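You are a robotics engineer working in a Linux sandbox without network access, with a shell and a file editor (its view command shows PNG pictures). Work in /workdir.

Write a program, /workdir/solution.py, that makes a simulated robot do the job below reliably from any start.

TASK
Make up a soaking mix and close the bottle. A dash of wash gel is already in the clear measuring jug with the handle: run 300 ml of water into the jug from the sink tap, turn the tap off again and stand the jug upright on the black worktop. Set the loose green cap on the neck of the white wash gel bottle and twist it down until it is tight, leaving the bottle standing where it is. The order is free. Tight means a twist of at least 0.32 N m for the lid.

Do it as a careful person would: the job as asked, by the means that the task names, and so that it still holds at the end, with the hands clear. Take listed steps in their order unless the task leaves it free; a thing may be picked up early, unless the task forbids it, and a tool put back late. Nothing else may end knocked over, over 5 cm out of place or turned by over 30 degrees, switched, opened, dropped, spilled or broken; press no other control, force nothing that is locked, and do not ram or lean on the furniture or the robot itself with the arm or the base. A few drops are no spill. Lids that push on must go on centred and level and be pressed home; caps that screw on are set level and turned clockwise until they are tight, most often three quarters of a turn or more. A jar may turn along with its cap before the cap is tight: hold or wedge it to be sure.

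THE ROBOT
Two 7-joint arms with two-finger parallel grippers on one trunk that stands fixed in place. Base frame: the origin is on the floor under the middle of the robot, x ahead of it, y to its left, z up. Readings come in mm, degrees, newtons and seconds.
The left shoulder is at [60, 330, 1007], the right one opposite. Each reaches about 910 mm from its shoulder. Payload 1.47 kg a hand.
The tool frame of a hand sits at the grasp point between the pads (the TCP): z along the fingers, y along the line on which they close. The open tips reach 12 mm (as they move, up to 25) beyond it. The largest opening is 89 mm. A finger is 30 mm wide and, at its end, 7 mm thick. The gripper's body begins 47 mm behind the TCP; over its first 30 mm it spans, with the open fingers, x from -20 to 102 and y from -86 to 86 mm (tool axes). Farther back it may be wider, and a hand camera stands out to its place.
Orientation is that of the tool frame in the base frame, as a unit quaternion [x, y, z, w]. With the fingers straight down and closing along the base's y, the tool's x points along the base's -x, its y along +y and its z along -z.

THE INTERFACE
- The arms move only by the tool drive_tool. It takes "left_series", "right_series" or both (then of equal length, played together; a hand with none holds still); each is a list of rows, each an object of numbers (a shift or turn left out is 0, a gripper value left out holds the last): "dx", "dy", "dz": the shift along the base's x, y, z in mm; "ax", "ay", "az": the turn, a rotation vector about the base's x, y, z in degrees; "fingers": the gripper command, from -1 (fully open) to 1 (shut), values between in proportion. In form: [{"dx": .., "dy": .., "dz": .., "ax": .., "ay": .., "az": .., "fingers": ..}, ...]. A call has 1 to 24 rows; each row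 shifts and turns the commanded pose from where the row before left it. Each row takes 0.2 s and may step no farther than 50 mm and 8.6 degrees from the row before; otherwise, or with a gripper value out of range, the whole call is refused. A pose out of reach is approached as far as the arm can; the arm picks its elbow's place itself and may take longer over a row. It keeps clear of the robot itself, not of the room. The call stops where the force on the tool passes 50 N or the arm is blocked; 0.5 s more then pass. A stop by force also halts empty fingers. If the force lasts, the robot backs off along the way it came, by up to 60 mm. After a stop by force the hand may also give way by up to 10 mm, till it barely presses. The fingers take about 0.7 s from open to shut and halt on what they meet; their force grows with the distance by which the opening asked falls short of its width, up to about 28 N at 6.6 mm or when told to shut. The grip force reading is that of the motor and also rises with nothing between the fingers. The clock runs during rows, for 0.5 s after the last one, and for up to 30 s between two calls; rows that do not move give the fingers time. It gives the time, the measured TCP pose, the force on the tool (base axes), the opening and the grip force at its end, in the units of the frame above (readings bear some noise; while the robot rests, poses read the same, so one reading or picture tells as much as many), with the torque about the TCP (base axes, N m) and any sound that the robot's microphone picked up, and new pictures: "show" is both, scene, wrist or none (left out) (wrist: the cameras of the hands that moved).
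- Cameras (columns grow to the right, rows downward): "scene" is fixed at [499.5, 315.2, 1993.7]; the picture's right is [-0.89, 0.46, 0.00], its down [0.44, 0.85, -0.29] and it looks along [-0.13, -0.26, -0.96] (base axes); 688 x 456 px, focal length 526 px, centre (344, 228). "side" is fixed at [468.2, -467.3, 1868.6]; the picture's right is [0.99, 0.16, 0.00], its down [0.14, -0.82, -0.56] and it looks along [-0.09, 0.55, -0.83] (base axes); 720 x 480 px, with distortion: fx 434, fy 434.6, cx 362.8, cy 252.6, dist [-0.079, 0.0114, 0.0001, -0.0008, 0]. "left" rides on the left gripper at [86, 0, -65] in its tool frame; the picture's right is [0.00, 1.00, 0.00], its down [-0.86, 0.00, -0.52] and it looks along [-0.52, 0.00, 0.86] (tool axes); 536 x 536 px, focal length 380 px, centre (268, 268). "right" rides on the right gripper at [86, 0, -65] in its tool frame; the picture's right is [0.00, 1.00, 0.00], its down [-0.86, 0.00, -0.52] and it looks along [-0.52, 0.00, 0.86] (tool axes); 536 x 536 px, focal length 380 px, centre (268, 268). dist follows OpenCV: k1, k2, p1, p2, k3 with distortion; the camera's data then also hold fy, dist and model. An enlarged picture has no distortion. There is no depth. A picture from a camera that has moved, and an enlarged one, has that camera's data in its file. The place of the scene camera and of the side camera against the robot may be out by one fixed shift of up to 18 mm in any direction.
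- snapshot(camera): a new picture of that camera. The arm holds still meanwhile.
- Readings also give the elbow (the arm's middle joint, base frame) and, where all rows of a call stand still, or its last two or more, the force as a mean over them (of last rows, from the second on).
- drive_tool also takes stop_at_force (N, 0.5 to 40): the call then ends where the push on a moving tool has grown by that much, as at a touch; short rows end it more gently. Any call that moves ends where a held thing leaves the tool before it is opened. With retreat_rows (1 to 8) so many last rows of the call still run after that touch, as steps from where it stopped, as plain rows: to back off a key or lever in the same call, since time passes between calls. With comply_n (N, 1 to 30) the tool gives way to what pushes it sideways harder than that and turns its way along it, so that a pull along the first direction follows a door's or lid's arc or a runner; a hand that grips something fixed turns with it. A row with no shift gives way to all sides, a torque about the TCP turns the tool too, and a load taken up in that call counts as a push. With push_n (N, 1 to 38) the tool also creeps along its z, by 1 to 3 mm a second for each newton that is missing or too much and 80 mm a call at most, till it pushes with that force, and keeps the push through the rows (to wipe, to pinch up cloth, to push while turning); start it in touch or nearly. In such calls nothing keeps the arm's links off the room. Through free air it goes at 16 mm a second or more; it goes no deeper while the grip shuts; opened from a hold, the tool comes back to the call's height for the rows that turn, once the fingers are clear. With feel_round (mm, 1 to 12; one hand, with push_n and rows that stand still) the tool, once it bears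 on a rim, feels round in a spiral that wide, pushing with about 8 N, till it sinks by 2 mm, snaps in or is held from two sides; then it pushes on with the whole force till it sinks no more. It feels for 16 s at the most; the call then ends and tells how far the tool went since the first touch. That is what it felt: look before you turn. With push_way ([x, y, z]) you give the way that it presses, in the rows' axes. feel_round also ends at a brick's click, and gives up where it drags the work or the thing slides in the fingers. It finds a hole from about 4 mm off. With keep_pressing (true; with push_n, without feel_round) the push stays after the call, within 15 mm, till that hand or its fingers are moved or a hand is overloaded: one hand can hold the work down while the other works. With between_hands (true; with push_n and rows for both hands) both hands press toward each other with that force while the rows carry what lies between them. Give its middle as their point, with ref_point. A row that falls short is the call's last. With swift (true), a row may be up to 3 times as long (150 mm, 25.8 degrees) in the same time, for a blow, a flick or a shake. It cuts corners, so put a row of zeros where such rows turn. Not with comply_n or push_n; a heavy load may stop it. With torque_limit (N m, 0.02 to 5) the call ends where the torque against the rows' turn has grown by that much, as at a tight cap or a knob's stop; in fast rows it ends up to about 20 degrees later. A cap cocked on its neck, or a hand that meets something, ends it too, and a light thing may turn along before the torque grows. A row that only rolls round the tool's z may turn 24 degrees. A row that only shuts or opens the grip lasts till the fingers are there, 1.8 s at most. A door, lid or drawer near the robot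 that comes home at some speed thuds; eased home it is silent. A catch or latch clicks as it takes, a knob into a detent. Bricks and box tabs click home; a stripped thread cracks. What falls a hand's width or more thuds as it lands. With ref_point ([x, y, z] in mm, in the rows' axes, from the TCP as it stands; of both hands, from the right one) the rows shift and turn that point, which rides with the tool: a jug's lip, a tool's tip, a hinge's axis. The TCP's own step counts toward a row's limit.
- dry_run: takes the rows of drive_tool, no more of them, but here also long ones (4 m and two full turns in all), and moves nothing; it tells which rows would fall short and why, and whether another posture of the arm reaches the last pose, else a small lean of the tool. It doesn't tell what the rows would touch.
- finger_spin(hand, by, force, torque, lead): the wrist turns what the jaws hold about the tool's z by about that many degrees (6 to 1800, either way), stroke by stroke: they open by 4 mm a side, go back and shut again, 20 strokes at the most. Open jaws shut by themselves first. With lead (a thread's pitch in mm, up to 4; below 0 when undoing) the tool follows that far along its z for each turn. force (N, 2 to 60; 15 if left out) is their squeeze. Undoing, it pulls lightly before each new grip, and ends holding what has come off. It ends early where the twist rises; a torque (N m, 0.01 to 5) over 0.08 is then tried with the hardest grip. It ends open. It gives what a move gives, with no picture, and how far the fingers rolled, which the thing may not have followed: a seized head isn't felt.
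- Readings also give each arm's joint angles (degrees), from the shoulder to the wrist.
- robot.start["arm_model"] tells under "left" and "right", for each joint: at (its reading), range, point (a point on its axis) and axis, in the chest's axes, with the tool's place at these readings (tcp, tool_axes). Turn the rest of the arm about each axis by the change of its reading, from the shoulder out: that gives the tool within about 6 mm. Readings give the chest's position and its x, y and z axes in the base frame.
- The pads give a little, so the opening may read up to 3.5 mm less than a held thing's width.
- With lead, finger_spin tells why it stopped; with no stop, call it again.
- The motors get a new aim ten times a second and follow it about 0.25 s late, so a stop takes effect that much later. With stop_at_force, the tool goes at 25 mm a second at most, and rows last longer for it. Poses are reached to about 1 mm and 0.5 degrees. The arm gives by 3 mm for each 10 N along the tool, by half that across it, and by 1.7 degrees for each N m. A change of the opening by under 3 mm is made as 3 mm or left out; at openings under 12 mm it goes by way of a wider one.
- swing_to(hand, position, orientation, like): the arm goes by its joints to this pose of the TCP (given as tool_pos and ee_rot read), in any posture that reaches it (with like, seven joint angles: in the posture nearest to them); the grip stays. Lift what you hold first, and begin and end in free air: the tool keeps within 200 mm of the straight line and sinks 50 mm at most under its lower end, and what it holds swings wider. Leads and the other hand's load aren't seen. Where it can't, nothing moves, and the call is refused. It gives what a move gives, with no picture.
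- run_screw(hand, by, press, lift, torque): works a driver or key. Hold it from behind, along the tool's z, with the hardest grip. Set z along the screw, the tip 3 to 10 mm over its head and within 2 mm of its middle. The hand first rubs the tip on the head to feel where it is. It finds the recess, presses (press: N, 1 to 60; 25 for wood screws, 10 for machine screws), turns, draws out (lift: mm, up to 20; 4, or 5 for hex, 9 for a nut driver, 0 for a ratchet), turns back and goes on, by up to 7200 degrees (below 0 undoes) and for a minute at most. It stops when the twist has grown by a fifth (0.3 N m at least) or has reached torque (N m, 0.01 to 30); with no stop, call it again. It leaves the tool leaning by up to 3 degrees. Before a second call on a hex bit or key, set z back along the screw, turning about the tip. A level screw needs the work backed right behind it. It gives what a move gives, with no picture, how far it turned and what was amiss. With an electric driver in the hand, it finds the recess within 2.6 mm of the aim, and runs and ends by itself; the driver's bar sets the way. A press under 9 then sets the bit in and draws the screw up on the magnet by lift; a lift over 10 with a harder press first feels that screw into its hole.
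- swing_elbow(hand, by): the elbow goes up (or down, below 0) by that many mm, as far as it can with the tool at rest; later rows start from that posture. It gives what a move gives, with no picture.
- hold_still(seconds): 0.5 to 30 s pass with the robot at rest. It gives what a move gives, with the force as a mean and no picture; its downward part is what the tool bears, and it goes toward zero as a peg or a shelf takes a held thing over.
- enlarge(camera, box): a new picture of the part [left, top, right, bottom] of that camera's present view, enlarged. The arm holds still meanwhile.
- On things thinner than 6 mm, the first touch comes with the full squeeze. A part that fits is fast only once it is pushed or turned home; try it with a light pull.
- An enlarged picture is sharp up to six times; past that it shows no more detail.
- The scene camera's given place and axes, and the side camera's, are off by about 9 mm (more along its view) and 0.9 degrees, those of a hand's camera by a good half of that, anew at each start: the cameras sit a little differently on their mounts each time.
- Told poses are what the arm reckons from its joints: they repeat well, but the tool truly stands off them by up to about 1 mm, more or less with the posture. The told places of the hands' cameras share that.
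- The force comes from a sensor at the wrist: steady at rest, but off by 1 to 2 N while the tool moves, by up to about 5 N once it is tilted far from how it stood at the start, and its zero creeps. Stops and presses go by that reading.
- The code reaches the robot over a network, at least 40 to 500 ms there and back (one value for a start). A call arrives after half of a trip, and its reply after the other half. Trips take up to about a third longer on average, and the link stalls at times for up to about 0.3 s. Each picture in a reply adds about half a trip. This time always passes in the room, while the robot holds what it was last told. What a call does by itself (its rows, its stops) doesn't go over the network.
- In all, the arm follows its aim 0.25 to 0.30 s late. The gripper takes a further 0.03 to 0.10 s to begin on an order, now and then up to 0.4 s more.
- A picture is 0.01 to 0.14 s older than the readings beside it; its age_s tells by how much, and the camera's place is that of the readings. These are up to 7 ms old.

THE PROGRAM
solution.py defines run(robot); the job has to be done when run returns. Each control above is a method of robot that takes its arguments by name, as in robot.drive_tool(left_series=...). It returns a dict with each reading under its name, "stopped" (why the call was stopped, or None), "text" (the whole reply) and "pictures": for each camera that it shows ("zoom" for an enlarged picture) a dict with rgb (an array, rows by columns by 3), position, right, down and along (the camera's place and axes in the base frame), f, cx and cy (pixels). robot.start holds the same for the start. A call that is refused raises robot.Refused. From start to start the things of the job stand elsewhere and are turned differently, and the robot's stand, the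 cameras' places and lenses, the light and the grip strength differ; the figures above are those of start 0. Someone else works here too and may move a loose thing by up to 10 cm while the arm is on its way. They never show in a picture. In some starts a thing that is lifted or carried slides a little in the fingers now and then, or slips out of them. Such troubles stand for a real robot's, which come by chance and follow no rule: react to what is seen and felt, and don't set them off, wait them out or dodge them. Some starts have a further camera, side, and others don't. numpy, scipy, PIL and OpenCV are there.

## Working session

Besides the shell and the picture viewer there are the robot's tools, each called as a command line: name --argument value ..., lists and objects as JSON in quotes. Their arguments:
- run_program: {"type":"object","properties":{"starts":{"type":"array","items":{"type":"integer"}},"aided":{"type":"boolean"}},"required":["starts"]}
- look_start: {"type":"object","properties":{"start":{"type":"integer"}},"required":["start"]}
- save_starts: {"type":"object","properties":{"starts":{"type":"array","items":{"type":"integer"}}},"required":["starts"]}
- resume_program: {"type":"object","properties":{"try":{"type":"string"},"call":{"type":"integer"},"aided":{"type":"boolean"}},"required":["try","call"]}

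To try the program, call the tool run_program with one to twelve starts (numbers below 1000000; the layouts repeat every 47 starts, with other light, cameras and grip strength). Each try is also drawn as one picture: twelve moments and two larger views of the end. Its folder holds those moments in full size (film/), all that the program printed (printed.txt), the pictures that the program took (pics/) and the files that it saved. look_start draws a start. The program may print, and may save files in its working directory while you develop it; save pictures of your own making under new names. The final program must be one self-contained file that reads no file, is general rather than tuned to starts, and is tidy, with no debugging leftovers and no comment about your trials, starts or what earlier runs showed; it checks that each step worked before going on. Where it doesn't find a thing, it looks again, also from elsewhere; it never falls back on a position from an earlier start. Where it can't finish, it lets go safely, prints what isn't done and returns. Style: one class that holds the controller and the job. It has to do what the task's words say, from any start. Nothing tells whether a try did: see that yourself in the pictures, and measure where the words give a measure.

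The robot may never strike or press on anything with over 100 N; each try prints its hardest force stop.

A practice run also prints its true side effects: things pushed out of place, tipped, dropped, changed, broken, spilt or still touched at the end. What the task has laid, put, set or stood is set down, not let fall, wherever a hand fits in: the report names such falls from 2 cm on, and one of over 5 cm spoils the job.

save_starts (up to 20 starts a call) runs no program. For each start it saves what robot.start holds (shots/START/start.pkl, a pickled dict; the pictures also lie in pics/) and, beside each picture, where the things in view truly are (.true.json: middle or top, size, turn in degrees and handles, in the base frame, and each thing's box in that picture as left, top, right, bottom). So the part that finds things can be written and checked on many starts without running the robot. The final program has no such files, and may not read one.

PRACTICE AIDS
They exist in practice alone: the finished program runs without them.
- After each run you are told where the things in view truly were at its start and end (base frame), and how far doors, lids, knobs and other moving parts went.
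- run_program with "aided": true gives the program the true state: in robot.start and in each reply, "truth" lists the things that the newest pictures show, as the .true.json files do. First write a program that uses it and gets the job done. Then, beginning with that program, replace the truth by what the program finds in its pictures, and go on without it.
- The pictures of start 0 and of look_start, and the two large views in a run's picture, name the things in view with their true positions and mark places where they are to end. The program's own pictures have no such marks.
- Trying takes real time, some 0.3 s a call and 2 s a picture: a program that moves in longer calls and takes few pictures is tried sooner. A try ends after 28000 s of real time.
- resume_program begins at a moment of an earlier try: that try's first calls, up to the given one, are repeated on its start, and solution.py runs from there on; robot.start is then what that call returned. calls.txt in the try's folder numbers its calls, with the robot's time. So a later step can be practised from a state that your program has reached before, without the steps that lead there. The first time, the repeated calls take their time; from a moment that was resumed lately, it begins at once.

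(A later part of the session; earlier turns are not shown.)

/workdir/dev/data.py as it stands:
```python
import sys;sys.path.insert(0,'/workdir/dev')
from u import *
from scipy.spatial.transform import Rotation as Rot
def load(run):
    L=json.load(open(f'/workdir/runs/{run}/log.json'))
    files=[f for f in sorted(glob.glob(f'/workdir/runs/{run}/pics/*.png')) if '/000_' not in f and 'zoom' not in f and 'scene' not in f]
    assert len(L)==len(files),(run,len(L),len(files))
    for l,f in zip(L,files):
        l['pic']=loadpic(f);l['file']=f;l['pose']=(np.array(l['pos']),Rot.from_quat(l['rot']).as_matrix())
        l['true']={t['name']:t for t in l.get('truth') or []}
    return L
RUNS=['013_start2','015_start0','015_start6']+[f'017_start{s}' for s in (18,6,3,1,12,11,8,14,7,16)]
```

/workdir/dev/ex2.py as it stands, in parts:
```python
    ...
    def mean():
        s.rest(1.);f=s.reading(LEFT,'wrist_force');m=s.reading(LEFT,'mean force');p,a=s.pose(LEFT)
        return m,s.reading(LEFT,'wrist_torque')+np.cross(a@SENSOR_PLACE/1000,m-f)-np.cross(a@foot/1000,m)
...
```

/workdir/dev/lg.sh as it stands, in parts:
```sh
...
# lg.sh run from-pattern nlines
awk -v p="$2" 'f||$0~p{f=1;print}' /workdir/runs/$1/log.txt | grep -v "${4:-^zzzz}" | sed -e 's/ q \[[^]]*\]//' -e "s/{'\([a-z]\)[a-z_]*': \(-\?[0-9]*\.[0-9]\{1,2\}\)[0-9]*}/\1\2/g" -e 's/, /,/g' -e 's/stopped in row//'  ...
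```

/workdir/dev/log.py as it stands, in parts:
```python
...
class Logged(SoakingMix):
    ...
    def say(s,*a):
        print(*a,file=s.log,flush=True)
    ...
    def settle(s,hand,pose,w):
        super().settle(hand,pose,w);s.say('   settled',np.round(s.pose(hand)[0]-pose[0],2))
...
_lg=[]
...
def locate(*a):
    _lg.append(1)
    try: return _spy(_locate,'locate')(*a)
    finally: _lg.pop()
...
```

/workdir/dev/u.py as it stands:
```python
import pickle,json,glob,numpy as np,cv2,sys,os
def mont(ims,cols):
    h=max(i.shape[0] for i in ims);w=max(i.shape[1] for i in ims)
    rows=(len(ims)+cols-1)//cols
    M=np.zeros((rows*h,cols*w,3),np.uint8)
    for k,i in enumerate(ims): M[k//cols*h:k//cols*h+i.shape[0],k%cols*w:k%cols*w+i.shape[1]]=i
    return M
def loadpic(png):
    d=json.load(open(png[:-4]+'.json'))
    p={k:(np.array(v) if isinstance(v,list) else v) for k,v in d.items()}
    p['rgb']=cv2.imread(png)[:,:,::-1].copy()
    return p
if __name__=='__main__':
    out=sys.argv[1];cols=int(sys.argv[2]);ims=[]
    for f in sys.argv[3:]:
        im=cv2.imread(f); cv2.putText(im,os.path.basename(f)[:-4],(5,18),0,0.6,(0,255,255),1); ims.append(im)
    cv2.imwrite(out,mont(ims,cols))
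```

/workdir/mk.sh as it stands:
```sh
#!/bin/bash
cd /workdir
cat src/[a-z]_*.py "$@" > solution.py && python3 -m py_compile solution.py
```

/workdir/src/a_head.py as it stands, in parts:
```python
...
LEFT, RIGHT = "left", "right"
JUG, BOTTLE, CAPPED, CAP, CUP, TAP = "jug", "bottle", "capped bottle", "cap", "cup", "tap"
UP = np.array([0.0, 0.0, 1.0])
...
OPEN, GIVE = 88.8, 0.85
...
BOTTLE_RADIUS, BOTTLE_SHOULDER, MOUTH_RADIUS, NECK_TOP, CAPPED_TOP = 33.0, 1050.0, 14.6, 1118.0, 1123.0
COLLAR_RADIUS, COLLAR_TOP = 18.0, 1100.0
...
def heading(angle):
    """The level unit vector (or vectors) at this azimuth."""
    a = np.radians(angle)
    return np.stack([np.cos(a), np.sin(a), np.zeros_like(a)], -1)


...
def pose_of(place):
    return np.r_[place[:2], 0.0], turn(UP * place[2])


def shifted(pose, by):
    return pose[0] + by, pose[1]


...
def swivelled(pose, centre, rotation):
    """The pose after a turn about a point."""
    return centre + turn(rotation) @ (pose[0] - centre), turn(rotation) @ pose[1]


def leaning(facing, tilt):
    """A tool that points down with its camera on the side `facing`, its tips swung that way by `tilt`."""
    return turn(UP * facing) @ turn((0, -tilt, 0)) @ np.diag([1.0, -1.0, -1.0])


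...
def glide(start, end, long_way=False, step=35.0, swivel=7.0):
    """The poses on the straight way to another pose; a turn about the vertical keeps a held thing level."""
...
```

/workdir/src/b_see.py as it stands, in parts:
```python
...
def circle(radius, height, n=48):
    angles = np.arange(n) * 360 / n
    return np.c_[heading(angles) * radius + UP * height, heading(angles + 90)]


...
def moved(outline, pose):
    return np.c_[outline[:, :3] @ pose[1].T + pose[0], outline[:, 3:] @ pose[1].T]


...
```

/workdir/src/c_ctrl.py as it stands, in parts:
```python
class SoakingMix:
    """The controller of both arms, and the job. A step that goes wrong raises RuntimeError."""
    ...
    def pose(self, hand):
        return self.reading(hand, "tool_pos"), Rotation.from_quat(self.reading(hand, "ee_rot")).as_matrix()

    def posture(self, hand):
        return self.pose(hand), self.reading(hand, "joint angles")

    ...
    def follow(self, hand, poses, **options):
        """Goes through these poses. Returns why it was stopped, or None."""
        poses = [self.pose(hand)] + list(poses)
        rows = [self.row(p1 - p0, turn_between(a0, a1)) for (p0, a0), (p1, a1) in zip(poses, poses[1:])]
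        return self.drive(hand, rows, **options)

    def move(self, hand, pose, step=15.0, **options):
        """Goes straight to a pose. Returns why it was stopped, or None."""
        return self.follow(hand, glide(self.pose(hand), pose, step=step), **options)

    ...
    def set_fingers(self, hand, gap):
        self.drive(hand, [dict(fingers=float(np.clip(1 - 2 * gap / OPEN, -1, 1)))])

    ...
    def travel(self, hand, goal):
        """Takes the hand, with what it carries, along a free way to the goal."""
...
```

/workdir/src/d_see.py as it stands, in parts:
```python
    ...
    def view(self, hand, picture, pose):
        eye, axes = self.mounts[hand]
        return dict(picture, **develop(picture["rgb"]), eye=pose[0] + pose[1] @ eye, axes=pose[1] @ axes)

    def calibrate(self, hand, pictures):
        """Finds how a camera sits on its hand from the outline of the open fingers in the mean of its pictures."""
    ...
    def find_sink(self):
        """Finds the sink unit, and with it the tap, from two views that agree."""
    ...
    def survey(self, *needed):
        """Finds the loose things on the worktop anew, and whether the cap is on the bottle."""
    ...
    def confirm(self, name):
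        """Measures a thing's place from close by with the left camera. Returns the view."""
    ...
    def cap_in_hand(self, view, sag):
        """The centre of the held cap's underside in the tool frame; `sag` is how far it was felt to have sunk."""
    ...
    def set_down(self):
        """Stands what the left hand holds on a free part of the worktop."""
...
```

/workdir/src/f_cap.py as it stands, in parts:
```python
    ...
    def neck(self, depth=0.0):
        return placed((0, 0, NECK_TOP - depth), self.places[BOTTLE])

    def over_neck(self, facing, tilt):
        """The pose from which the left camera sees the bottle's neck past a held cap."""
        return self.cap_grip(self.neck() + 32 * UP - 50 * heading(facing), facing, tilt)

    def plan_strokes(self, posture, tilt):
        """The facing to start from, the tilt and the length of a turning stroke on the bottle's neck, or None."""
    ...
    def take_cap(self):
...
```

```bash
cd /workdir; for s in 18 3 53; do echo == $s; awk '/MODE/{f=1}f' runs/024_start$s/log.txt | grep "MODE\|dev\|Tz\|STOP\|n=8\|n=9\|n=20\|n=4" | sed -e 's/ q \[[^]]*\]//' -e 's/, /,/g' -e 's/  */ /g' -e 's/g 88.. 0..//' -e 's/stopped in row//' -e 's/(left hand)://' -e "s/{'torque_limit': /t/" | cut -c1-130 | awk '/Tz/{printf "%s",$0;next}{printf "\n%s",$0}'; echo; done; for s in 0 47; do echo == $s; grep "PROBE\|MODE\|KNEE\|Tz\|dev" runs/024_start$s/log.txt | sed 's/  */ /g' | awk '/Tz|KNEE/{printf "%s ",$0;next}{printf "\n%s",$0}'; echo; done
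```

```text
== 18

MODE dip
 dev 36.0 [ 0.23 -0.43 37.53] [ 2.18 0.42 -40.4 ] Tz -0.008
 26.0 l n=8 [751.2,420.4,1082.5] F [-2.8,0.2,37.6] T [-0.06,1.25,0.24]   Tz 0.284
 28.3 l n=8 [752.6,416.9,1082.7] F [0.2,2.5,37.0] T [-0.08,1.31,0.21]   Tz 0.297
 30.6 l n=8 [753.9,411.3,1082.9] F [3.3,1.8,35.6] T [-0.05,1.33,0.15]   Tz 0.202
MODE over
 32.3 l n=9 [754.0,411.7,1082.8] F [-0.4,-0.6,2.0] T [0.09,0.04,0.02]  STOP  6  the force on the tool passed its limit at 51 N (th
MODE refpoint
 36.3 l n=4 [748.9,424.2,1087.0] F [0.2,-0.4,-0.3] T [0.09,0.0,0.0]  
 dev 28.3 [-1.19 -0.69 30.27] [ 1.86 0.185 -32.6512] Tz -0.010
 44.3 l n=4 t0.35} [749.4,424.8,1082.4] F [1.7,-2.2,31.0] T [-0.06,1.14,0.07]   Tz -0.028
 dev 28.6 [ 1.19 0.11 28.72] [ 9.925000e-01 7.500000e-03 -3.234435e+01] Tz -0.005
 55.3 l n=4 t0.35} [749.6,424.7,1082.6] F [-2.5,2.4,29.4] T [-0.17,0.98,0.07]   Tz 0.187
MODE limit 0.3
 dev 36.0 [-0.06 -0.55 37.21] [ 1.565 0.675 -40.3 ] Tz -0.014
 67.8 l n=20 t0.3} [750.5,425.0,1082.6] F [0.2,-0.7,1.7] T [0.1,0.08,0.01]  STOP  5  the torque grew by the amount asked; the comm Tz -0.016
MODE limit 0.38
 dev 36.0 [ 0.08 -0.25 37.46] [ 2.155 0.45 -39.6 ] Tz 0.001
 84.8 l n=20 t0.38} [751.7,421.4,1082.3] F [1.4,3.2,35.5] T [-0.14,1.27,0.12]   Tz 0.215
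== 3

MODE dip
 dev 35.9 [-3.000e-02 6.600e-01 4.399e+01] [ -0.405 -0.365 -41.1 ] Tz 0.023
 29.9 l n=8 [650.2,475.3,1075.5] F [-5.8,0.2,43.8] T [-0.05,1.07,0.18]   Tz 0.268
 32.5 l n=8 [651.5,473.0,1075.4] F [-3.3,2.2,43.0] T [-0.11,1.1,0.2]   Tz 0.298
 35.0 l n=8 [653.2,469.7,1075.3] F [-0.1,3.5,42.4] T [-0.13,1.19,0.2]   Tz 0.300
MODE over
 36.9 l n=9 [654.2,470.4,1075.7] F [-0.2,0.0,2.0] T [-0.08,0.04,0.02]  STOP  5  the force on the tool passed its limit at 52 N (th
MODE refpoint
 42.2 l n=4 [648.7,479.6,1080.0] F [0.0,-0.1,0.0] T [-0.01,0.0,0.0]  
 dev 24.8 [-1.38 0.38 30.29] [ -0.445 -0.43 -29.56655] Tz 0.002
 55.0 l n=4 t0.35} [647.8,481.0,1075.6] F [2.3,-1.9,31.8] T [-0.33,0.9,0.09]   Tz 0.008
 dev 23.8 [ 0.74 -0.07 29.51] [-1.9500000e-01 -2.7500000e-02 -2.9606925e+01] Tz 0.059
 69.2 l n=4 t0.35} [649.5,479.5,1075.2] F [-1.2,1.9,30.8] T [-0.17,0.9,-0.06]   Tz 0.005
MODE limit 0.3
 dev 35.9 [ 0.55 -0.77 43.84] [ -1.375 -0.645 -41. ] Tz 0.036
 85.1 l n=20 t0.3} [649.4,479.3,1075.3] F [-0.3,0.1,1.2] T [-0.04,0.01,0.0]  STOP  5  the torque grew by the amount asked; the com Tz 0.007
MODE limit 0.38
 dev 35.9 [ 0.2 -0.27 43.12] [ -1.4 -0.77 -41.7 ] Tz 0.014
 100.0 l n=20 t0.38} [650.0,479.7,1075.6] F [-0.2,-0.3,1.6] T [-0.05,0.0,-0.01]  STOP  5  the torque grew by the amount asked; the Tz -0.014
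== 53

MODE dip
 dev 36.0 [ 0.51 0.69 37.74] [ 0.885 0.465 -40.4 ] Tz 0.056
 26.7 l n=8 [732.4,427.3,1082.2] F [-2.5,1.6,36.8] T [-0.39,1.19,0.1]   Tz 0.189
 29.0 l n=8 [734.2,423.2,1082.5] F [1.4,2.2,36.5] T [-0.39,1.32,0.18]   Tz 0.243
 31.3 l n=8 [735.6,416.5,1082.1] F [3.0,0.4,36.6] T [-0.23,1.39,0.16]   Tz 0.164
MODE over
 33.0 l n=9 [736.1,418.1,1082.6] F [-0.2,0.2,2.5] T [0.03,0.12,-0.01]  STOP  6  the force on the tool passed its limit at 51 N (th
MODE refpoint
 37.8 l n=4 [731.4,430.4,1086.7] F [0.0,-0.1,0.1] T [0.02,0.0,-0.01]  
 dev 28.4 [ 0.76 0.08 29.83] [ 0.295 0.21 -32.417025] Tz 0.030
 44.2 l n=4 t0.35} [731.4,430.5,1082.5] F [3.4,-0.5,30.0] T [-0.15,1.23,0.07]   Tz -0.002
 dev 27.3 [ 0.3 0.37 28.82] [ -0.15 0.0775 -31.4561] Tz 0.059
 55.5 l n=4 t0.35} [732.2,429.5,1082.3] F [0.5,0.0,28.9] T [-0.25,1.05,0.05]   Tz 0.042
MODE limit 0.3
 dev 36.1 [ 0.42 0.42 37.19] [ 0.465 0.415 -39.7 ] Tz 0.070
 67.0 l n=20 t0.3} [732.8,430.7,1082.5] F [0.4,-0.6,2.1] T [-0.03,0.07,0.04]  STOP  6  the torque grew by the amount asked; the co Tz 0.014
MODE limit 0.38
 dev 36.1 [-1.400e-01 3.000e-02 3.706e+01] [ 0.32 0.0725 -39.7 ] Tz 0.045
 81.0 l n=20 t0.38} [732.7,427.6,1082.5] F [0.3,-0.4,1.7] T [0.0,0.09,0.02]  STOP  14  the torque grew by the amount asked; the co Tz 0.002
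== 0

MODE probe
PROBE 0 [ 2.1 -0.5 -1. ] want 166 [0.12 0.2 3.72] [-0.06 0.074 -0.01 ] cop [-20. -16.2] az -141
PROBE 120 [-1.4 2.4 -0.9] want -59 [-0.35 0.09 3.51] [-0.046 -0.008 -0.009] cop [ 2.3 -13.2] az -80
PROBE 240 [-1.3 -2.2 -0.8] want 59 [ 0.06 -0.45 3.55] [ 0.114 0.074 -0.011] cop [-20.7 32.2] az 123
PROBE 60 [ 0.8 1.9 -0.8] want -113 [-0.17 0.4 3.15] [-0.107 -0.02 -0.009] cop [ 6.4 -33.9] az -79
PROBE 180 [-2.8 -0.2 -0.9] want 4 [-0.34 -0.14 3.5 ] [ 0.009 -0.043 -0.01 ] cop [12.2 2.4] az 11
MODE running
 dev 30.0 [-1.37 -0.53 44.81] [ -2.62 0.795 -35.08985] Tz -0.010  Tz 0.050  Tz 0.039  Tz 0.056 
MODE tighten
 dev 26.6 [ 1.44 0.13 39.34] [ -3.175 1.0375 -32.7481] Tz -0.005  Tz 0.187  Tz 0.348  Tz 0.270  Tz 0.392  Tz 0.276 
MODE kneeKNEE 51.44 0.260 KNEE 50.67 0.420 KNEE 49.54 0.441 KNEE 48.77 0.460 KNEE 47.65 0.480 KNEE 46.67 0.510 KNEE 45.80 0.520 KNEE 44.92 0.550 
== 47

MODE probe
PROBE 0 [ 2.1 0. -0.2] want -180 [-0.19 0.02 3.69] [0.038 0.051 0. ] cop [-13.8 10.2] az 144
PROBE 120 [-1.1 2.3 -0.4] want -65 [-0.52 0.25 3.54] [-0.023 -0.066 -0.009] cop [18.6 -6.5] az -19
PROBE 240 [-1.8 -2.1 -0.1] want 50 [-0.59 -0.13 3.32] [ 0.089 -0.035 0.01 ] cop [10.6 26.8] az 69
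PROBE 60 [ 1.1 2.7 -0.4] want -112 [-0.16 -0.06 3.75] [-0.003 0.05 -0. ] cop [-13.4 -0.8] az -177
PROBE 180 [-2.5 -0.1 -0.2] want 2 [-0.56 -0.11 3.85] [ 0.009 -0.083 -0.01 ] cop [21.5 2.4] az 6
MODE running
 dev 29.3 [-0.41 0.81 43.99] [ -2.91 0.535 -35.0414] Tz -0.003  Tz 0.047  Tz 0.067  Tz 0.044 
MODE tighten
 dev 26.8 [ 1.32 -1.15 38.39] [ -2.535 0.825 -34.1047] Tz 0.008  Tz 0.229  Tz 0.252  Tz 0.263  Tz 0.272  Tz 0.290 
MODE kneeKNEE 50.93 0.280 KNEE 50.05 0.430 KNEE 49.39 0.450 KNEE 48.16 0.470 KNEE 47.39 0.490 KNEE 46.31 0.510 KNEE 45.39 0.540 KNEE 44.41 0.550 KNEE 43.43 0.580 
```

```bash
cd /workdir && python3 - <<'EOF'
import re,glob,numpy as np
pat=re.compile(r'^\s*([\d.]+) l n=(\d+) (.*?)\s*(\[[^\]]*\]) F (\[[^\]]*\]) T (\[[^\]]*\]) g ([\d.]+)')
for run in ['022_start1','022_start0','024_start47','022_start3']:
    D=[];prev=None
    for line in open(f'runs/{run}/log.txt'):
        m=pat.match(line)
        if not m: continue
        c=(np.array(eval(m[4])),np.array(eval(m[5])),np.array(eval(m[6])),float(m[7]),int(m[2]))
        if prev and c[4]==1 and np.linalg.norm(c[0]-prev[0])<2.5 and abs(c[3]-prev[3])<1 and c[0][2]>1130 and max(abs(c[1]).max(),abs(prev[1]).max())<1.2 and (c[3]>50 or c[0][2]>1146): D.append(np.r_[c[1]-prev[1],c[2]-prev[2]])
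        prev=c
    D=np.array(D);K,*_=np.linalg.lstsq(D[:,:3],D[:,3:],rcond=None)
    print(run,len(D),'sd',np.round(D.std(0)/1.414,3),'res',np.round((D[:,3:]-D[:,:3]@K).std(0)/1.414,3));print(np.round(K,3).tolist())
EOF
awk '/MODE tighten/{f=1}f' runs/024_start47/log.txt | grep "n=3" | sed -e 's/ q \[[^]]*\]//' | cut -c1-120 | head -9;awk '/MODE tighten/{f=1}f' runs/024_start0/log.txt | grep "n=3" | sed -e 's/ q \[[^]]*\]//' | cut -c1-120 | head -9; grep twist runs/024_start47/log.txt | head -4
```

```text
022_start1 13 sd [0.063 0.115 0.124 0.012 0.011 0.005] res [0.007 0.006 0.005]
[[-0.006, 0.13, 0.044], [-0.08, -0.023, -0.012], [0.013, -0.02, 0.009]]
022_start0 9 sd [0.102 0.143 0.108 0.022 0.019 0.007] res [0.005 0.001 0.003]
[[0.038, 0.179, -0.039], [-0.142, 0.04, -0.001], [-0.019, -0.026, -0.037]]
024_start47 12 sd [0.111 0.134 0.137 0.014 0.013 0.004] res [0.006 0.007 0.004]
[[-0.019, 0.088, 0.0], [-0.108, 0.005, -0.0], [0.006, 0.025, 0.012]]
022_start3 32 sd [0.129 0.11  0.134 0.017 0.018 0.005] res [0.008 0.009 0.004]
[[-0.0, 0.124, 0.021], [-0.133, 0.027, -0.008], [0.0, 0.006, 0.006]]
 221.4 l n=3   [429.9, 346.7, 1079.4] F [-2.0, 0.0, 10.8] T [-0.07, 0.17, -0.01] g 88.3 0.1  
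 222.8 l n=3   [430.4, 346.4, 1079.1] F [-4.7, 1.2, 31.6] T [-0.14, 0.64, -0.04] g 88.3 0.0  
 224.3 l n=3   [430.3, 346.5, 1079.0] F [-3.6, 0.3, 40.2] T [-0.12, 0.94, 0.02] g 88.3 0.1  
 225.6 l n=3   [430.3, 346.4, 1078.9] F [-2.6, 0.5, 38.7] T [-0.14, 0.94, -0.01] g 88.3 0.1  
 227.0 l n=3   [430.2, 346.4, 1078.9] F [1.3, 0.3, 38.4] T [-0.12, 1.1, 0.01] g 88.3 0.0  
 228.4 l n=3   [430.2, 346.4, 1078.9] F [-2.4, 0.7, 40.2] T [-0.15, 0.99, -0.02] g 88.3 0.0  
 229.8 l n=3   [430.1, 346.5, 1078.9] F [0.9, -1.4, 38.6] T [-0.1, 1.07, 0.04] g 88.3 0.1  
 231.2 l n=3   [430.1, 346.4, 1078.9] F [1.1, 0.3, 40.1] T [-0.13, 1.13, 0.01] g 88.3 0.1  
 232.7 l n=3   [431.2, 343.8, 1079.0] F [-2.4, -0.6, 40.2] T [-0.06, 0.96, 0.23] g 88.3 0.1  
 169.7 l n=3   [426.0, 351.0, 1079.8] F [-1.6, 0.3, 11.8] T [-0.06, 0.3, -0.01] g 88.4 0.0  
 170.8 l n=3   [425.9, 350.9, 1079.5] F [-3.6, 1.1, 32.1] T [-0.13, 0.8, -0.02] g 88.4 0.0  
 172.0 l n=3   [426.2, 350.8, 1079.4] F [-5.2, 1.5, 39.5] T [-0.12, 0.93, -0.04] g 88.4 0.1  
 173.2 l n=3   [425.9, 350.8, 1079.3] F [-2.0, 0.8, 39.4] T [-0.12, 1.05, -0.02] g 88.4 0.0  
 174.4 l n=3   [425.8, 350.8, 1079.3] F [1.5, 0.0, 39.3] T [-0.12, 1.17, 0.01] g 88.4 0.1  
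 175.5 l n=3   [426.7, 348.7, 1079.3] F [-0.5, -1.7, 39.6] T [-0.02, 1.08, 0.23] g 88.4 0.0  
 176.7 l n=3   [427.3, 345.9, 1079.1] F [1.0, 0.8, 38.3] T [-0.16, 1.12, 0.33] g 88.4 0.0  
 177.9 l n=3   [428.2, 343.8, 1079.1] F [-2.0, 0.5, 37.9] T [-0.08, 0.95, 0.25] g 88.4 0.1  
 179.1 l n=3   [428.2, 341.0, 1079.1] F [0.4, 1.1, 37.9] T [-0.03, 1.05, 0.36] g 88.4 0.1  
   twist 0.020 [-0.04, -0.09, 0.02] [0.3, -0.2, 0.5] [0.26, -0.3, 0.49]
   twist 0.280 [0.0, 0.01, 0.28] [1.0, -0.3, -0.1] [0.81, -0.39, -0.08]
   twist 0.430 [0.02, 0.01, 0.43] [0.9, -0.4, -0.1] [0.83, -0.48, -0.08]
   twist 0.450 [0.01, 0.01, 0.45] [0.6, -0.4, 0.2] [0.61, -0.42, 0.03]
```

```bash
cd /workdir && cat > dev/ex3.py <<'EOF'

def run(robot):
    s=Logged(robot);_lg.append(s)
    s.set_fingers(LEFT,OPEN);s.find_sink()
    s.survey(BOTTLE,CAP);s.take_cap()
    tilt=np.degrees(np.arccos(-s.held[2][1][2, 2]))
    facing,tilt,stroke=s.plan_strokes(s.posture(LEFT),tilt)
    s.travel(LEFT,s.over_neck(facing,tilt))
    s.say('MODE',facing,tilt)
    ahead,side=heading(facing),heading(facing+90)
    for k,(a,b) in enumerate([(0,0),(2.5,0),(-2.5,0),(0,2.5),(0,-2.5),(2,2),(-2,-2),(0,3.5),(0,-3.5)]):
        if k%3==0:
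            s.move(LEFT,s.over_neck(facing,tilt))
            foot,axes=s.cap_in_hand(s.confirm(BOTTLE),0),leaning(facing,tilt)
        on=s.neck()+a*ahead+b*side-axes@foot,axes
        level=shifted(on,2*ahead-2.8*UP)
        hooked=swivelled(level,s.neck()+(a+2-17)*ahead+b*side-2.8*UP,-side*13)
        behind=shifted(hooked,-10*ahead)
        s.move(LEFT,shifted(behind,8*UP))
        s.settle(LEFT,shifted(behind,8*UP),1.)
        poses=glide(shifted(behind,8*UP),behind,step=3.)+glide(behind,hooked,step=2.)+glide(hooked,level,swivel=3.)+[shifted(level,-UP)]+[shifted(on,-h*UP) for h in(5,6,7)]
        st=s.follow(LEFT,poses,stop_at_force=4.)
        s.say('RES',(a,b),np.round(s.pose(LEFT)[0]-on[0],1),s.state['left_wrist_force'],(st or '')[:20])
        s.move(LEFT,shifted(s.pose(LEFT),(on[0][2]-s.pose(LEFT)[0][2]+14)*UP),5.)
    s.move(LEFT,s.over_neck(facing,tilt));s.cap_in_hand(s.confirm(BOTTLE),0)
    s.set_down()
EOF
./mk.sh dev/log.py dev/ex3.py
```

```text
(no output)
```

run_program --starts '[0,3,18,2]' --aided true

```text
start 0: the program ran to its end; ended at 126 s after 80 calls; force stops 0; side effects: none; picture: runs/025_start0/film.png
truly, at the start (base frame, mm): measuring jug middle [523.0, 69.0, 985.0], turned 83.0 degrees; black worktop top [580.0, 650.0, 920.0], turned -90.0 degrees; wash gel bottle middle [402.0, 340.0, 1019.0], turned 64.0 degrees
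truly, at the end (base frame, mm): measuring jug middle [523.0, 69.0, 985.0], turned 83.0 degrees; black worktop top [580.0, 650.0, 920.0], turned -90.0 degrees; wash gel bottle middle [402.0, 340.0, 1019.0], turned 64.0 degrees; lid middle [458.0, 500.0, 928.0], turned -70.0 degrees; dosing cup middle [563.0, 200.0, 955.0], turned -90.0 degrees; sink tap middle [724.0, -283.0, 997.0], turned to -0.0 degrees (shut 0.0, open 50.0); laundry soap bar middle [755.0, -385.0, 969.0], turned -95.0 degrees; soap dish middle [755.0, -375.0, 935.0], turned -98.0 degrees
truly, parts that move: sink tap turns from 0 (shut) to 50 (open) degrees: -0 at the start, -0 to -0 on the way, -0 at the end

start 3: the program ran to its end; ended at 166 s after 82 calls; force stops 0; side effects: none; picture: runs/025_start3/film.png
truly, at the start (base frame, mm): measuring jug middle [508.0, 117.0, 985.0], turned 59.0 degrees; black worktop top [580.0, 700.0, 920.0], turned -90.0 degrees; wash gel bottle middle [625.0, 461.0, 1019.0], turned 72.0 degrees; lid middle [520.0, 400.0, 928.0], turned -90.0 degrees
truly, at the end (base frame, mm): measuring jug middle [508.0, 117.0, 985.0], turned 59.0 degrees; black worktop top [580.0, 700.0, 920.0], turned -90.0 degrees; wash gel bottle middle [625.0, 461.0, 1019.0], turned 72.0 degrees; lid middle [440.0, 503.0, 928.0], turned -55.0 degrees; tumble dryer power key middle [304.0, 223.0, 808.0], slid to -0.0 (shut 0.0, open 3.0); tumble dryer buzzer key middle [302.0, 264.0, 754.0], slid to -0.0 (shut 0.0, open 3.0); sink tap middle [724.0, -233.0, 997.0], turned to -0.0 degrees (shut 0.0, open 50.0); tumble dryer start key middle [304.0, 223.0, 772.0], slid to -0.0 (shut 0.0, open 3.0); laundry soap bar middle [755.0, -335.0,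 969.0], turned -95.0 degrees; soap dish middle [755.0, -325.0, 935.0], turned -98.0 degrees
truly, parts that move: sink tap turns from 0 (shut) to 50 (open) degrees: -0 at the start, -0 to -0 on the way, -0 at the end; tumble dryer power key slides from 0 (shut) to 3 (open) mm: -0 at the start, -0 to -0 on the way, -0 at the end; tumble dryer buzzer key slides from 0 (shut) to 3 (open) mm: -0 at the start, -0 to -0 on the way, -0 at the end; tumble dryer start key slides from 0 (shut) to 3 (open) mm: -0 at the start, -0 to -0 on the way, -0 at the end

start 18: the program ran to its end; ended at 138 s after 81 calls; force stops 0; side effects: none; picture: runs/025_start18/film.png
truly, at the start (base frame, mm): measuring jug middle [723.0, 50.0, 985.0], turned 37.0 degrees; wash gel bottle middle [717.0, 407.0, 1019.0], turned 159.0 degrees; lid middle [570.0, 350.0, 928.0], turned -90.0 degrees; tumble dryer power key middle [354.0, 173.0, 808.0], slid to -0.0 (shut 0.0, open 3.0)
truly, at the end (base frame, mm): measuring jug middle [723.0, 50.0, 985.0], turned 37.0 degrees; black worktop top [630.0, 650.0, 920.0], turned -90.0 degrees; wash gel bottle middle [723.0, 415.0, 1019.0], turned 163.0 degrees; lid middle [536.0, 497.0, 928.0], turned -73.0 degrees; sink tap middle [774.0, -283.0, 997.0], turned to -0.0 degrees (shut 0.0, open 50.0); laundry soap bar middle [805.0, -385.0, 969.0], turned -95.0 degrees; dosing cup middle [851.0, 200.0, 955.0], turned -90.0 degrees
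truly, parts that move: tumble dryer power key slides from 0 (shut) to 3 (open) mm: -0 at the start, -0 to -0 on the way, -0 at the end; sink tap turns from 0 (shut) to 50 (open) degrees: -0 at the start, -0 to -0 on the way, -0 at the end

start 2: the program ran to its end; ended at 155 s after 82 calls; force stops 0; side effects: none; picture: runs/025_start2/film.png
truly, at the start (base frame, mm): measuring jug middle [519.0, 112.0, 985.0], turned -168.0 degrees; black worktop top [630.0, 650.0, 920.0], turned -90.0 degrees; wash gel bottle middle [578.0, 263.0, 1019.0], turned 19.0 degrees; lid middle [570.0, 350.0, 928.0], turned -90.0 degrees
truly, at the end (base frame, mm): measuring jug middle [519.0, 112.0, 985.0], turned -168.0 degrees; black worktop top [630.0, 650.0, 920.0], turned -90.0 degrees; wash gel bottle middle [578.0, 263.0, 1019.0], turned 20.0 degrees; lid middle [493.0, 413.0, 928.0], turned -35.0 degrees; dosing cup middle [750.0, 255.0, 955.0], turned -90.0 degrees; sink tap middle [774.0, -283.0, 997.0], turned to -0.0 degrees (shut 0.0, open 50.0); laundry soap bar middle [805.0, -385.0, 969.0], turned -95.0 degrees
truly, parts that move: sink tap turns from 0 (shut) to 50 (open) degrees: -0 at the start, -0 to -0 on the way, -0 at the end
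```

```bash
cd /workdir; for s in 0 3 18 2; do echo == $s; awk '/MODE/{f=1}f' runs/025_start$s/log.txt | grep "MODE\|RES\|PIC\|locate" | sed -e "s/('measuring[^)]*),//" -e "s/('sink[^)]*)//" -e 's/, /,/g' -e 's/  */ /g' | cut -c1-120; done
```

```text
== 0
MODE 51.672857481665574 0.22912737050781687
 PIC 9 [ ('wash gel bot',[402.0,340.0,1019.0],64.0,0),('lid',[371.0,301.0,1159.0],-41.0,0),]
 locate bottle [401.6 339.9 0. ] 0.97
RES (0,0) [-0.1 -0.5 -6.8] [-0.1,0.8,0.3] 
RES (2.5,0) [-0.4 -0.4 -7.2] [-0.4,-0.5,0.0] 
RES (-2.5,0) [ 1.1 0.2 -0.5] [-0.5,-0.2,1.9] stopped in row 15 (l
 PIC 10 [ ('wash gel bot',[402.0,340.0,1019.0],64.0,0),('lid',[370.0,300.0,1158.0],-41.0,1),]
 locate bottle [401.7 339.8 0. ] 0.99
RES (0,2.5) [-0.4 -0.9 0.3] [-0.3,-0.6,0.7] stopped in row 15 (l
RES (0,-2.5) [-1.3 -1.3 0.5] [-0.1,0.1,0.2] stopped in row 13 (l
RES (2,2) [-2.2 -2.3 0.5] [-0.4,-0.2,-0.4] stopped in row 12 (l
 PIC 11 [ ('wash gel bot',[402.0,340.0,1019.0],64.0,0),('lid',[370.0,300.0,1158.0],-41.0,1),]
 locate bottle [401.7 339.9 0. ] 0.99
RES (-2,-2) [-0.3 0.8 -0.7] [-0.6,0.2,0.2] stopped in row 14 (l
RES (0,3.5) [0.3 0. 0.4] [-0.3,-0.3,0.6] stopped in row 15 (l
RES (0,-3.5) [-2.3 -2.4 2.1] [-0.4,-0.4,1.0] stopped in row 12 (l
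 PIC 12 [ ('wash gel bot',[402.0,340.0,1019.0],64.0,0),('lid',[370.0,299.0,1159.0],-41.0,1),]
 locate bottle [401.6 339.9 0. ] 0.99
== 3
MODE 63.14474082632083 15.195325961703542
 PIC 9 [ ('wash gel bot',[625.0,461.0,1019.0],72.0,0),('lid',[601.0,416.0,1157.0],-21.0,0),]
 locate bottle [625.1 462. 0. ] 0.94
RES (0,0) [ 0.4 1.1 -7.1] [0.0,0.3,-0.1] 
RES (2.5,0) [ 0.5 -0. -7. ] [-0.2,-0.1,0.2] 
RES (-2.5,0) [1.4 1.3 0.1] [0.0,0.1,0.7] stopped in row 17 (l
 PIC 10 [ ('wash gel bot',[625.0,461.0,1019.0],72.0,0),('lid',[602.0,416.0,1158.0],-21.0,0),]
 locate bottle [624.8 462.3 0. ] 0.94
RES (0,2.5) [0.3 0.4 0.4] [0.0,-0.2,0.6] stopped in row 15 (l
RES (0,-2.5) [ 0.4 0.9 -6.5] [-0.2,0.5,-0.1] 
RES (2,2) [ 1.2 0.2 -7.4] [0.0,-0.1,0.0] 
 PIC 11 [ ('wash gel bot',[625.0,461.0,1019.0],72.0,0),('lid',[602.0,416.0,1157.0],-20.0,0),]
 locate bottle [624.9 461.9 0. ] 0.94
RES (-2,-2) [-0.2 0.5 -0.1] [-0.3,-0.1,0.9] stopped in row 15 (l
RES (0,3.5) [ 1. 2.3 -0. ] [-0.1,0.2,0.2] stopped in row 15 (l
RES (0,-3.5) [0.5 1.2 0.1] [0.1,0.2,0.6] stopped in row 15 (l
 PIC 12 [ ('wash gel bot',[625.0,461.0,1019.0],72.0,0),('lid',[602.0,416.0,1158.0],-16.0,1),]
 locate bottle [625. 462. 0.] 0.96
== 18
MODE 56.66150097274894 25.07705408572144
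 PIC 9 [ ('wash gel bot',[717.0,407.0,1019.0],159.0,0),('lid',[690.0,366.0,1157.0],-36.0,0),]
 locate bottle [715.2 406.7 0. ] 0.52
RES (0,0) [-0. 0.9 -0. ] [0.6,-0.9,1.1] stopped in row 15 (l
RES (2.5,0) [ 0.7 -0.5 -6.4] [0.0,-0.8,-0.3] 
RES (-2.5,0) [ 1.2 0.6 -0.4] [0.1,-0.1,0.6] stopped in row 14 (l
 PIC 10 [ ('wash gel bot',[717.0,407.0,1019.0],159.0,0),('lid',[689.0,365.0,1158.0],-35.0,0),]
 locate bottle [715.3 406.6 0. ] 0.50
RES (0,2.5) [ 0.6 -0.1 0.1] [0.4,-0.9,1.0] stopped in row 14 (l
RES (0,-2.5) [-0.3 0.1 -7.7] [0.0,-0.7,-0.1] 
RES (2,2) [-0.6 0.5 -0. ] [-0.1,0.0,1.1] stopped in row 16 (l
 PIC 11 [ ('wash gel bot',[723.0,415.0,1019.0],163.0,0),('lid',[688.0,366.0,1158.0],-36.0,0),]
 locate bottle [722.7 415. 0. ] 0.96
RES (-2,-2) [0.4 1.1 0.3] [0.0,-0.7,1.7] stopped in row 15 (l
RES (0,3.5) [ 1.2 0.2 -0.2] [0.1,-0.3,0.3] stopped in row 15 (l
RES (0,-3.5) [-0.4 0.5 0.5] [0.3,0.1,0.4] stopped in row 14 (l
 PIC 12 [ ('wash gel bot',[723.0,415.0,1019.0],163.0,0),('lid',[695.0,374.0,1158.0],-35.0,1),]
 locate bottle [721. 414.9 0. ] 0.58
== 2
MODE 42.71418484372465 45.08507156798207
 PIC 9 [ ('wash gel bot',[578.0,263.0,1019.0],19.0,0),('lid',[542.0,230.0,1158.0],-5.0,2),]
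 locate bottle [578. 263.2 0. ] 0.82
RES (0,0) [ 0.7 0.6 -7. ] [0.5,-0.7,0.6] 
RES (2.5,0) [ 0.4 0.2 -6.9] [0.1,-1.1,0.6] 
RES (-2.5,0) [ 0.9 0.7 -6.5] [0.8,-0.5,1.0] 
 PIC 10 [ ('wash gel bot',[578.0,263.0,1019.0],19.0,0),('lid',[541.0,230.0,1157.0],-5.0,2),]
 locate bottle [578.3 263.6 0. ] 0.84
RES (0,2.5) [1.8 1.2 0. ] [0.4,-0.6,0.7] stopped in row 15 (l
RES (0,-2.5) [-0.9 -0.3 -0.6] [0.0,-0.7,1.6] stopped in row 13 (l
RES (2,2) [ 0.5 0.1 -0.7] [0.4,-0.8,0.7] stopped in row 14 (l
 PIC 11 [ ('wash gel bot',[578.0,263.0,1019.0],20.0,0),('lid',[542.0,230.0,1158.0],-5.0,2),]
 locate bottle [577.8 263.2 0. ] 0.82
RES (-2,-2) [ 2.3 1.6 -0.2] [0.2,-0.9,1.1] stopped in row 15 (l
RES (0,3.5) [ 2. 0.9 -0.1] [0.5,-0.6,1.6] stopped in row 15 (l
RES (0,-3.5) [-0.1 -0.1 -0.1] [0.3,-0.2,1.0] stopped in row 12 (l
 PIC 12 [ ('wash gel bot',[578.0,263.0,1019.0],20.0,0),('lid',[541.0,229.0,1157.0],-5.0,7),]
 locate bottle [578.3 263.2 0. ] 0.82
```

```bash
cd /workdir && cat > /tmp/env.py <<'EOF'
import sys,pickle;sys.path.insert(0,'/workdir/dev')
from data import load,mont
import glob
exec(''.join(open(f).read() for f in sorted(glob.glob('/workdir/src/[a-z]_*.py'))))
class R: pass
def job(L):
    r=R();r.start=pickle.load(open('/workdir/shots/1/start.pkl','rb'));S=SoakingMix(r)
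    left=[l for l in L if l['hand']=='left'][:5]
    S.calibrate('left',[(l['pic'],l['pose']) for l in left]);return S
def proj(v,P):
    c=(P-v['eye'])@v['axes'];return c[...,:2]/c[...,2:]*v['f']+(v['cx']-.5,v['cy']-.5)
def crop(v,centre,half=40,k=5,outl=()):
    u=np.rint(proj(v,np.array(centre,float))).astype(int)
    im=cv2.copyMakeBorder(v['rgb'][:,:,::-1].copy(),400,400,400,400,0)[u[1]-half+400:u[1]+half+400,u[0]-half+400:u[0]+half+400]
    im=cv2.resize(im,None,fx=k,fy=k,interpolation=cv2.INTER_CUBIC)
    for o,c in outl:
        for p in (proj(v,o[:,:3])-u+half+.5)*k: cv2.circle(im,tuple(np.rint(p).astype(int).tolist()),1,c,-1)
    return im
EOF
cat > /tmp/t.py <<'EOF'
exec(open('/tmp/env.py').read())
ims=[]
for run,i in(('025_start18',9),('025_start18',11),('025_start3',9),('025_start2',9)):
    L=load(run);S=job(L);l=L[i];v=S.view('left',l['pic'],l['pose'])
    t=np.array(l['true']['wash gel bottle']['centre'][:2]);p,sh=locate(v,BOTTLE,t);print(p[:2]-t,sh)
    ims.append(crop(v,(*t,1118),75,3,[(moved(circle(MOUTH_RADIUS,NECK_TOP),pose_of(p)),(0,0,255))]))
cv2.imwrite('/tmp/a.png',mont(ims,2))
EOF
python3 /tmp/t.py
```

```text
[-1.74966617 -0.33538662] 0.5206626
[-0.32434371 -0.01305476] 0.9559841
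[0.08544104 1.0414291 ] 0.93540126
[0.04676253 0.18776757] 0.8313389867544174
```

View /tmp/a.png

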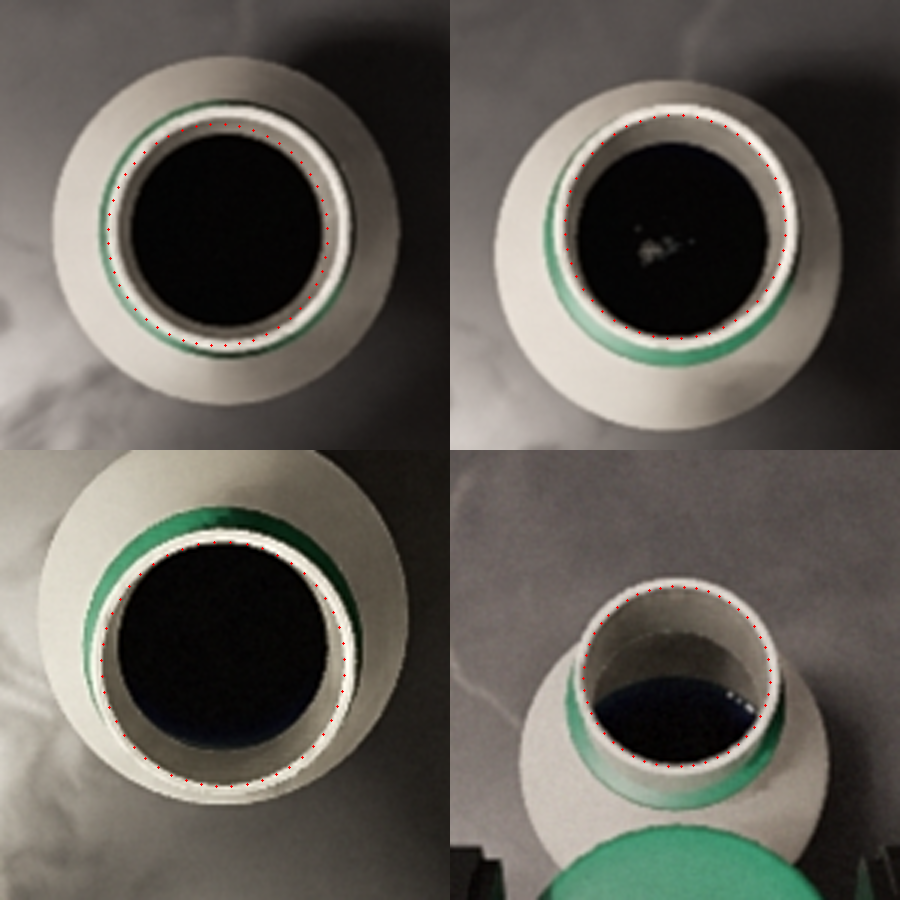

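```bash
cd /workdir && cat > /tmp/t.py <<'EOF'
exec(open('/tmp/env.py').read())
import os
V=[]
for run in [f'022_start{s}' for s in(0,1,2,3,6,18)]+['024_start47','024_start0']+[f'025_start{s}' for s in(0,2,3,18)]+[f'017_start{s}' for s in (18,6,3,1,12,11,8,14,7,16)]:
    L=load(run);S=job(L)
    for i,l in enumerate(L):
        b=l['true'].get('wash gel bottle');lid=l['true'].get('lid')
        if l['hand']!='left' or not b or (lid and abs(lid['centre'][2]-1114)<6): continue
        v=S.view('left',l['pic'],l['pose']);t=np.array(b['centre'][:2]);u=proj(v,np.r_[t,1118])
        if min(u)>30 and max(u)<506: V.append((run,i,v,t,np.linalg.norm(v['eye']-np.r_[t,1118])<200))
    del L
print(len(V),sum(x[4] for x in V))
mo=marks_of
def variant(k):
    def marks_of(name,eye=None):
        mouth=[(circle(14.6,NECK_TOP),'grey',less_inside)];rim=[(circle(RR,NECK_TOP),'grey',bright_line)];col=[(circle(COLLAR_RADIUS, COLLAR_TOP), "green", bright_line)]
        if k=='a': return mouth+col*(eye is None)
        if k=='b': return rim+col*(eye is None)
        if k=='c': return mouth+rim if eye is not None else mouth+col
        if k=='d': return mouth+rim if eye is not None else mouth+rim+col
        if k=='e': return rim if eye is not None else mouth+col
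    return marks_of
for RR in(15.4,):
  for k in 'abcde':
    marks_of=variant(k)
    for close in(True,False):
        E=np.array([np.r_[(r:=locate(v,BOTTLE,t+(3,-2)))[0][:2]-t,r[1]] for run,i,v,t,c in V if c==close])
        e=np.hypot(E[:,0],E[:,1])
        print(k,close,'mean',np.round(E[:,:2].mean(0),2),'rms %.2f'%np.sqrt(np.mean(e**2)),'top',np.round(np.sort(e)[-4:],1),'share',np.round(np.percentile(E[:,2],[0,10,50]),2))
EOF
python3 /tmp/t.py
```

```text
133 79
a True mean [-0.3   0.12] rms 0.87 top [1.6 1.8 1.8 2. ] share [0.46 0.71 0.93]
a False mean [-0.37  0.11] rms 5.16 top [ 2.6 12.8 16.3 30.8] share [0.3  0.73 0.93]
b True mean [-0.32  0.19] rms 0.81 top [1.4 1.5 1.7 1.9] share [0.38 0.5  0.81]
b False mean [-1.01  0.88] rms 6.79 top [ 2.1  2.6 32.9 36.5] share [0.14 0.44 0.88]
c True mean [-0.23  0.14] rms 0.77 top [1.4 1.4 1.5 1.7] share [0.46 0.65 0.85]
c False mean [-0.33  0.18] rms 5.26 top [ 2.6 12.4 15.4 32.2] share [0.15 0.66 0.93]
d True mean [-0.23  0.14] rms 0.77 top [1.4 1.4 1.5 1.7] share [0.61 0.65 0.88]
d False mean [-0.89  0.82] rms 6.75 top [ 1.9  2.6 32.2 36.9] share [0.24 0.67 0.95]
e True mean [-0.32  0.19] rms 0.81 top [1.4 1.5 1.7 1.9] share [0.46 0.5  0.82]
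e False mean [-0.44  0.21] rms 5.44 top [ 2.6 11.6 17.4 32.9] share [0.09 0.6  0.9 ]
```

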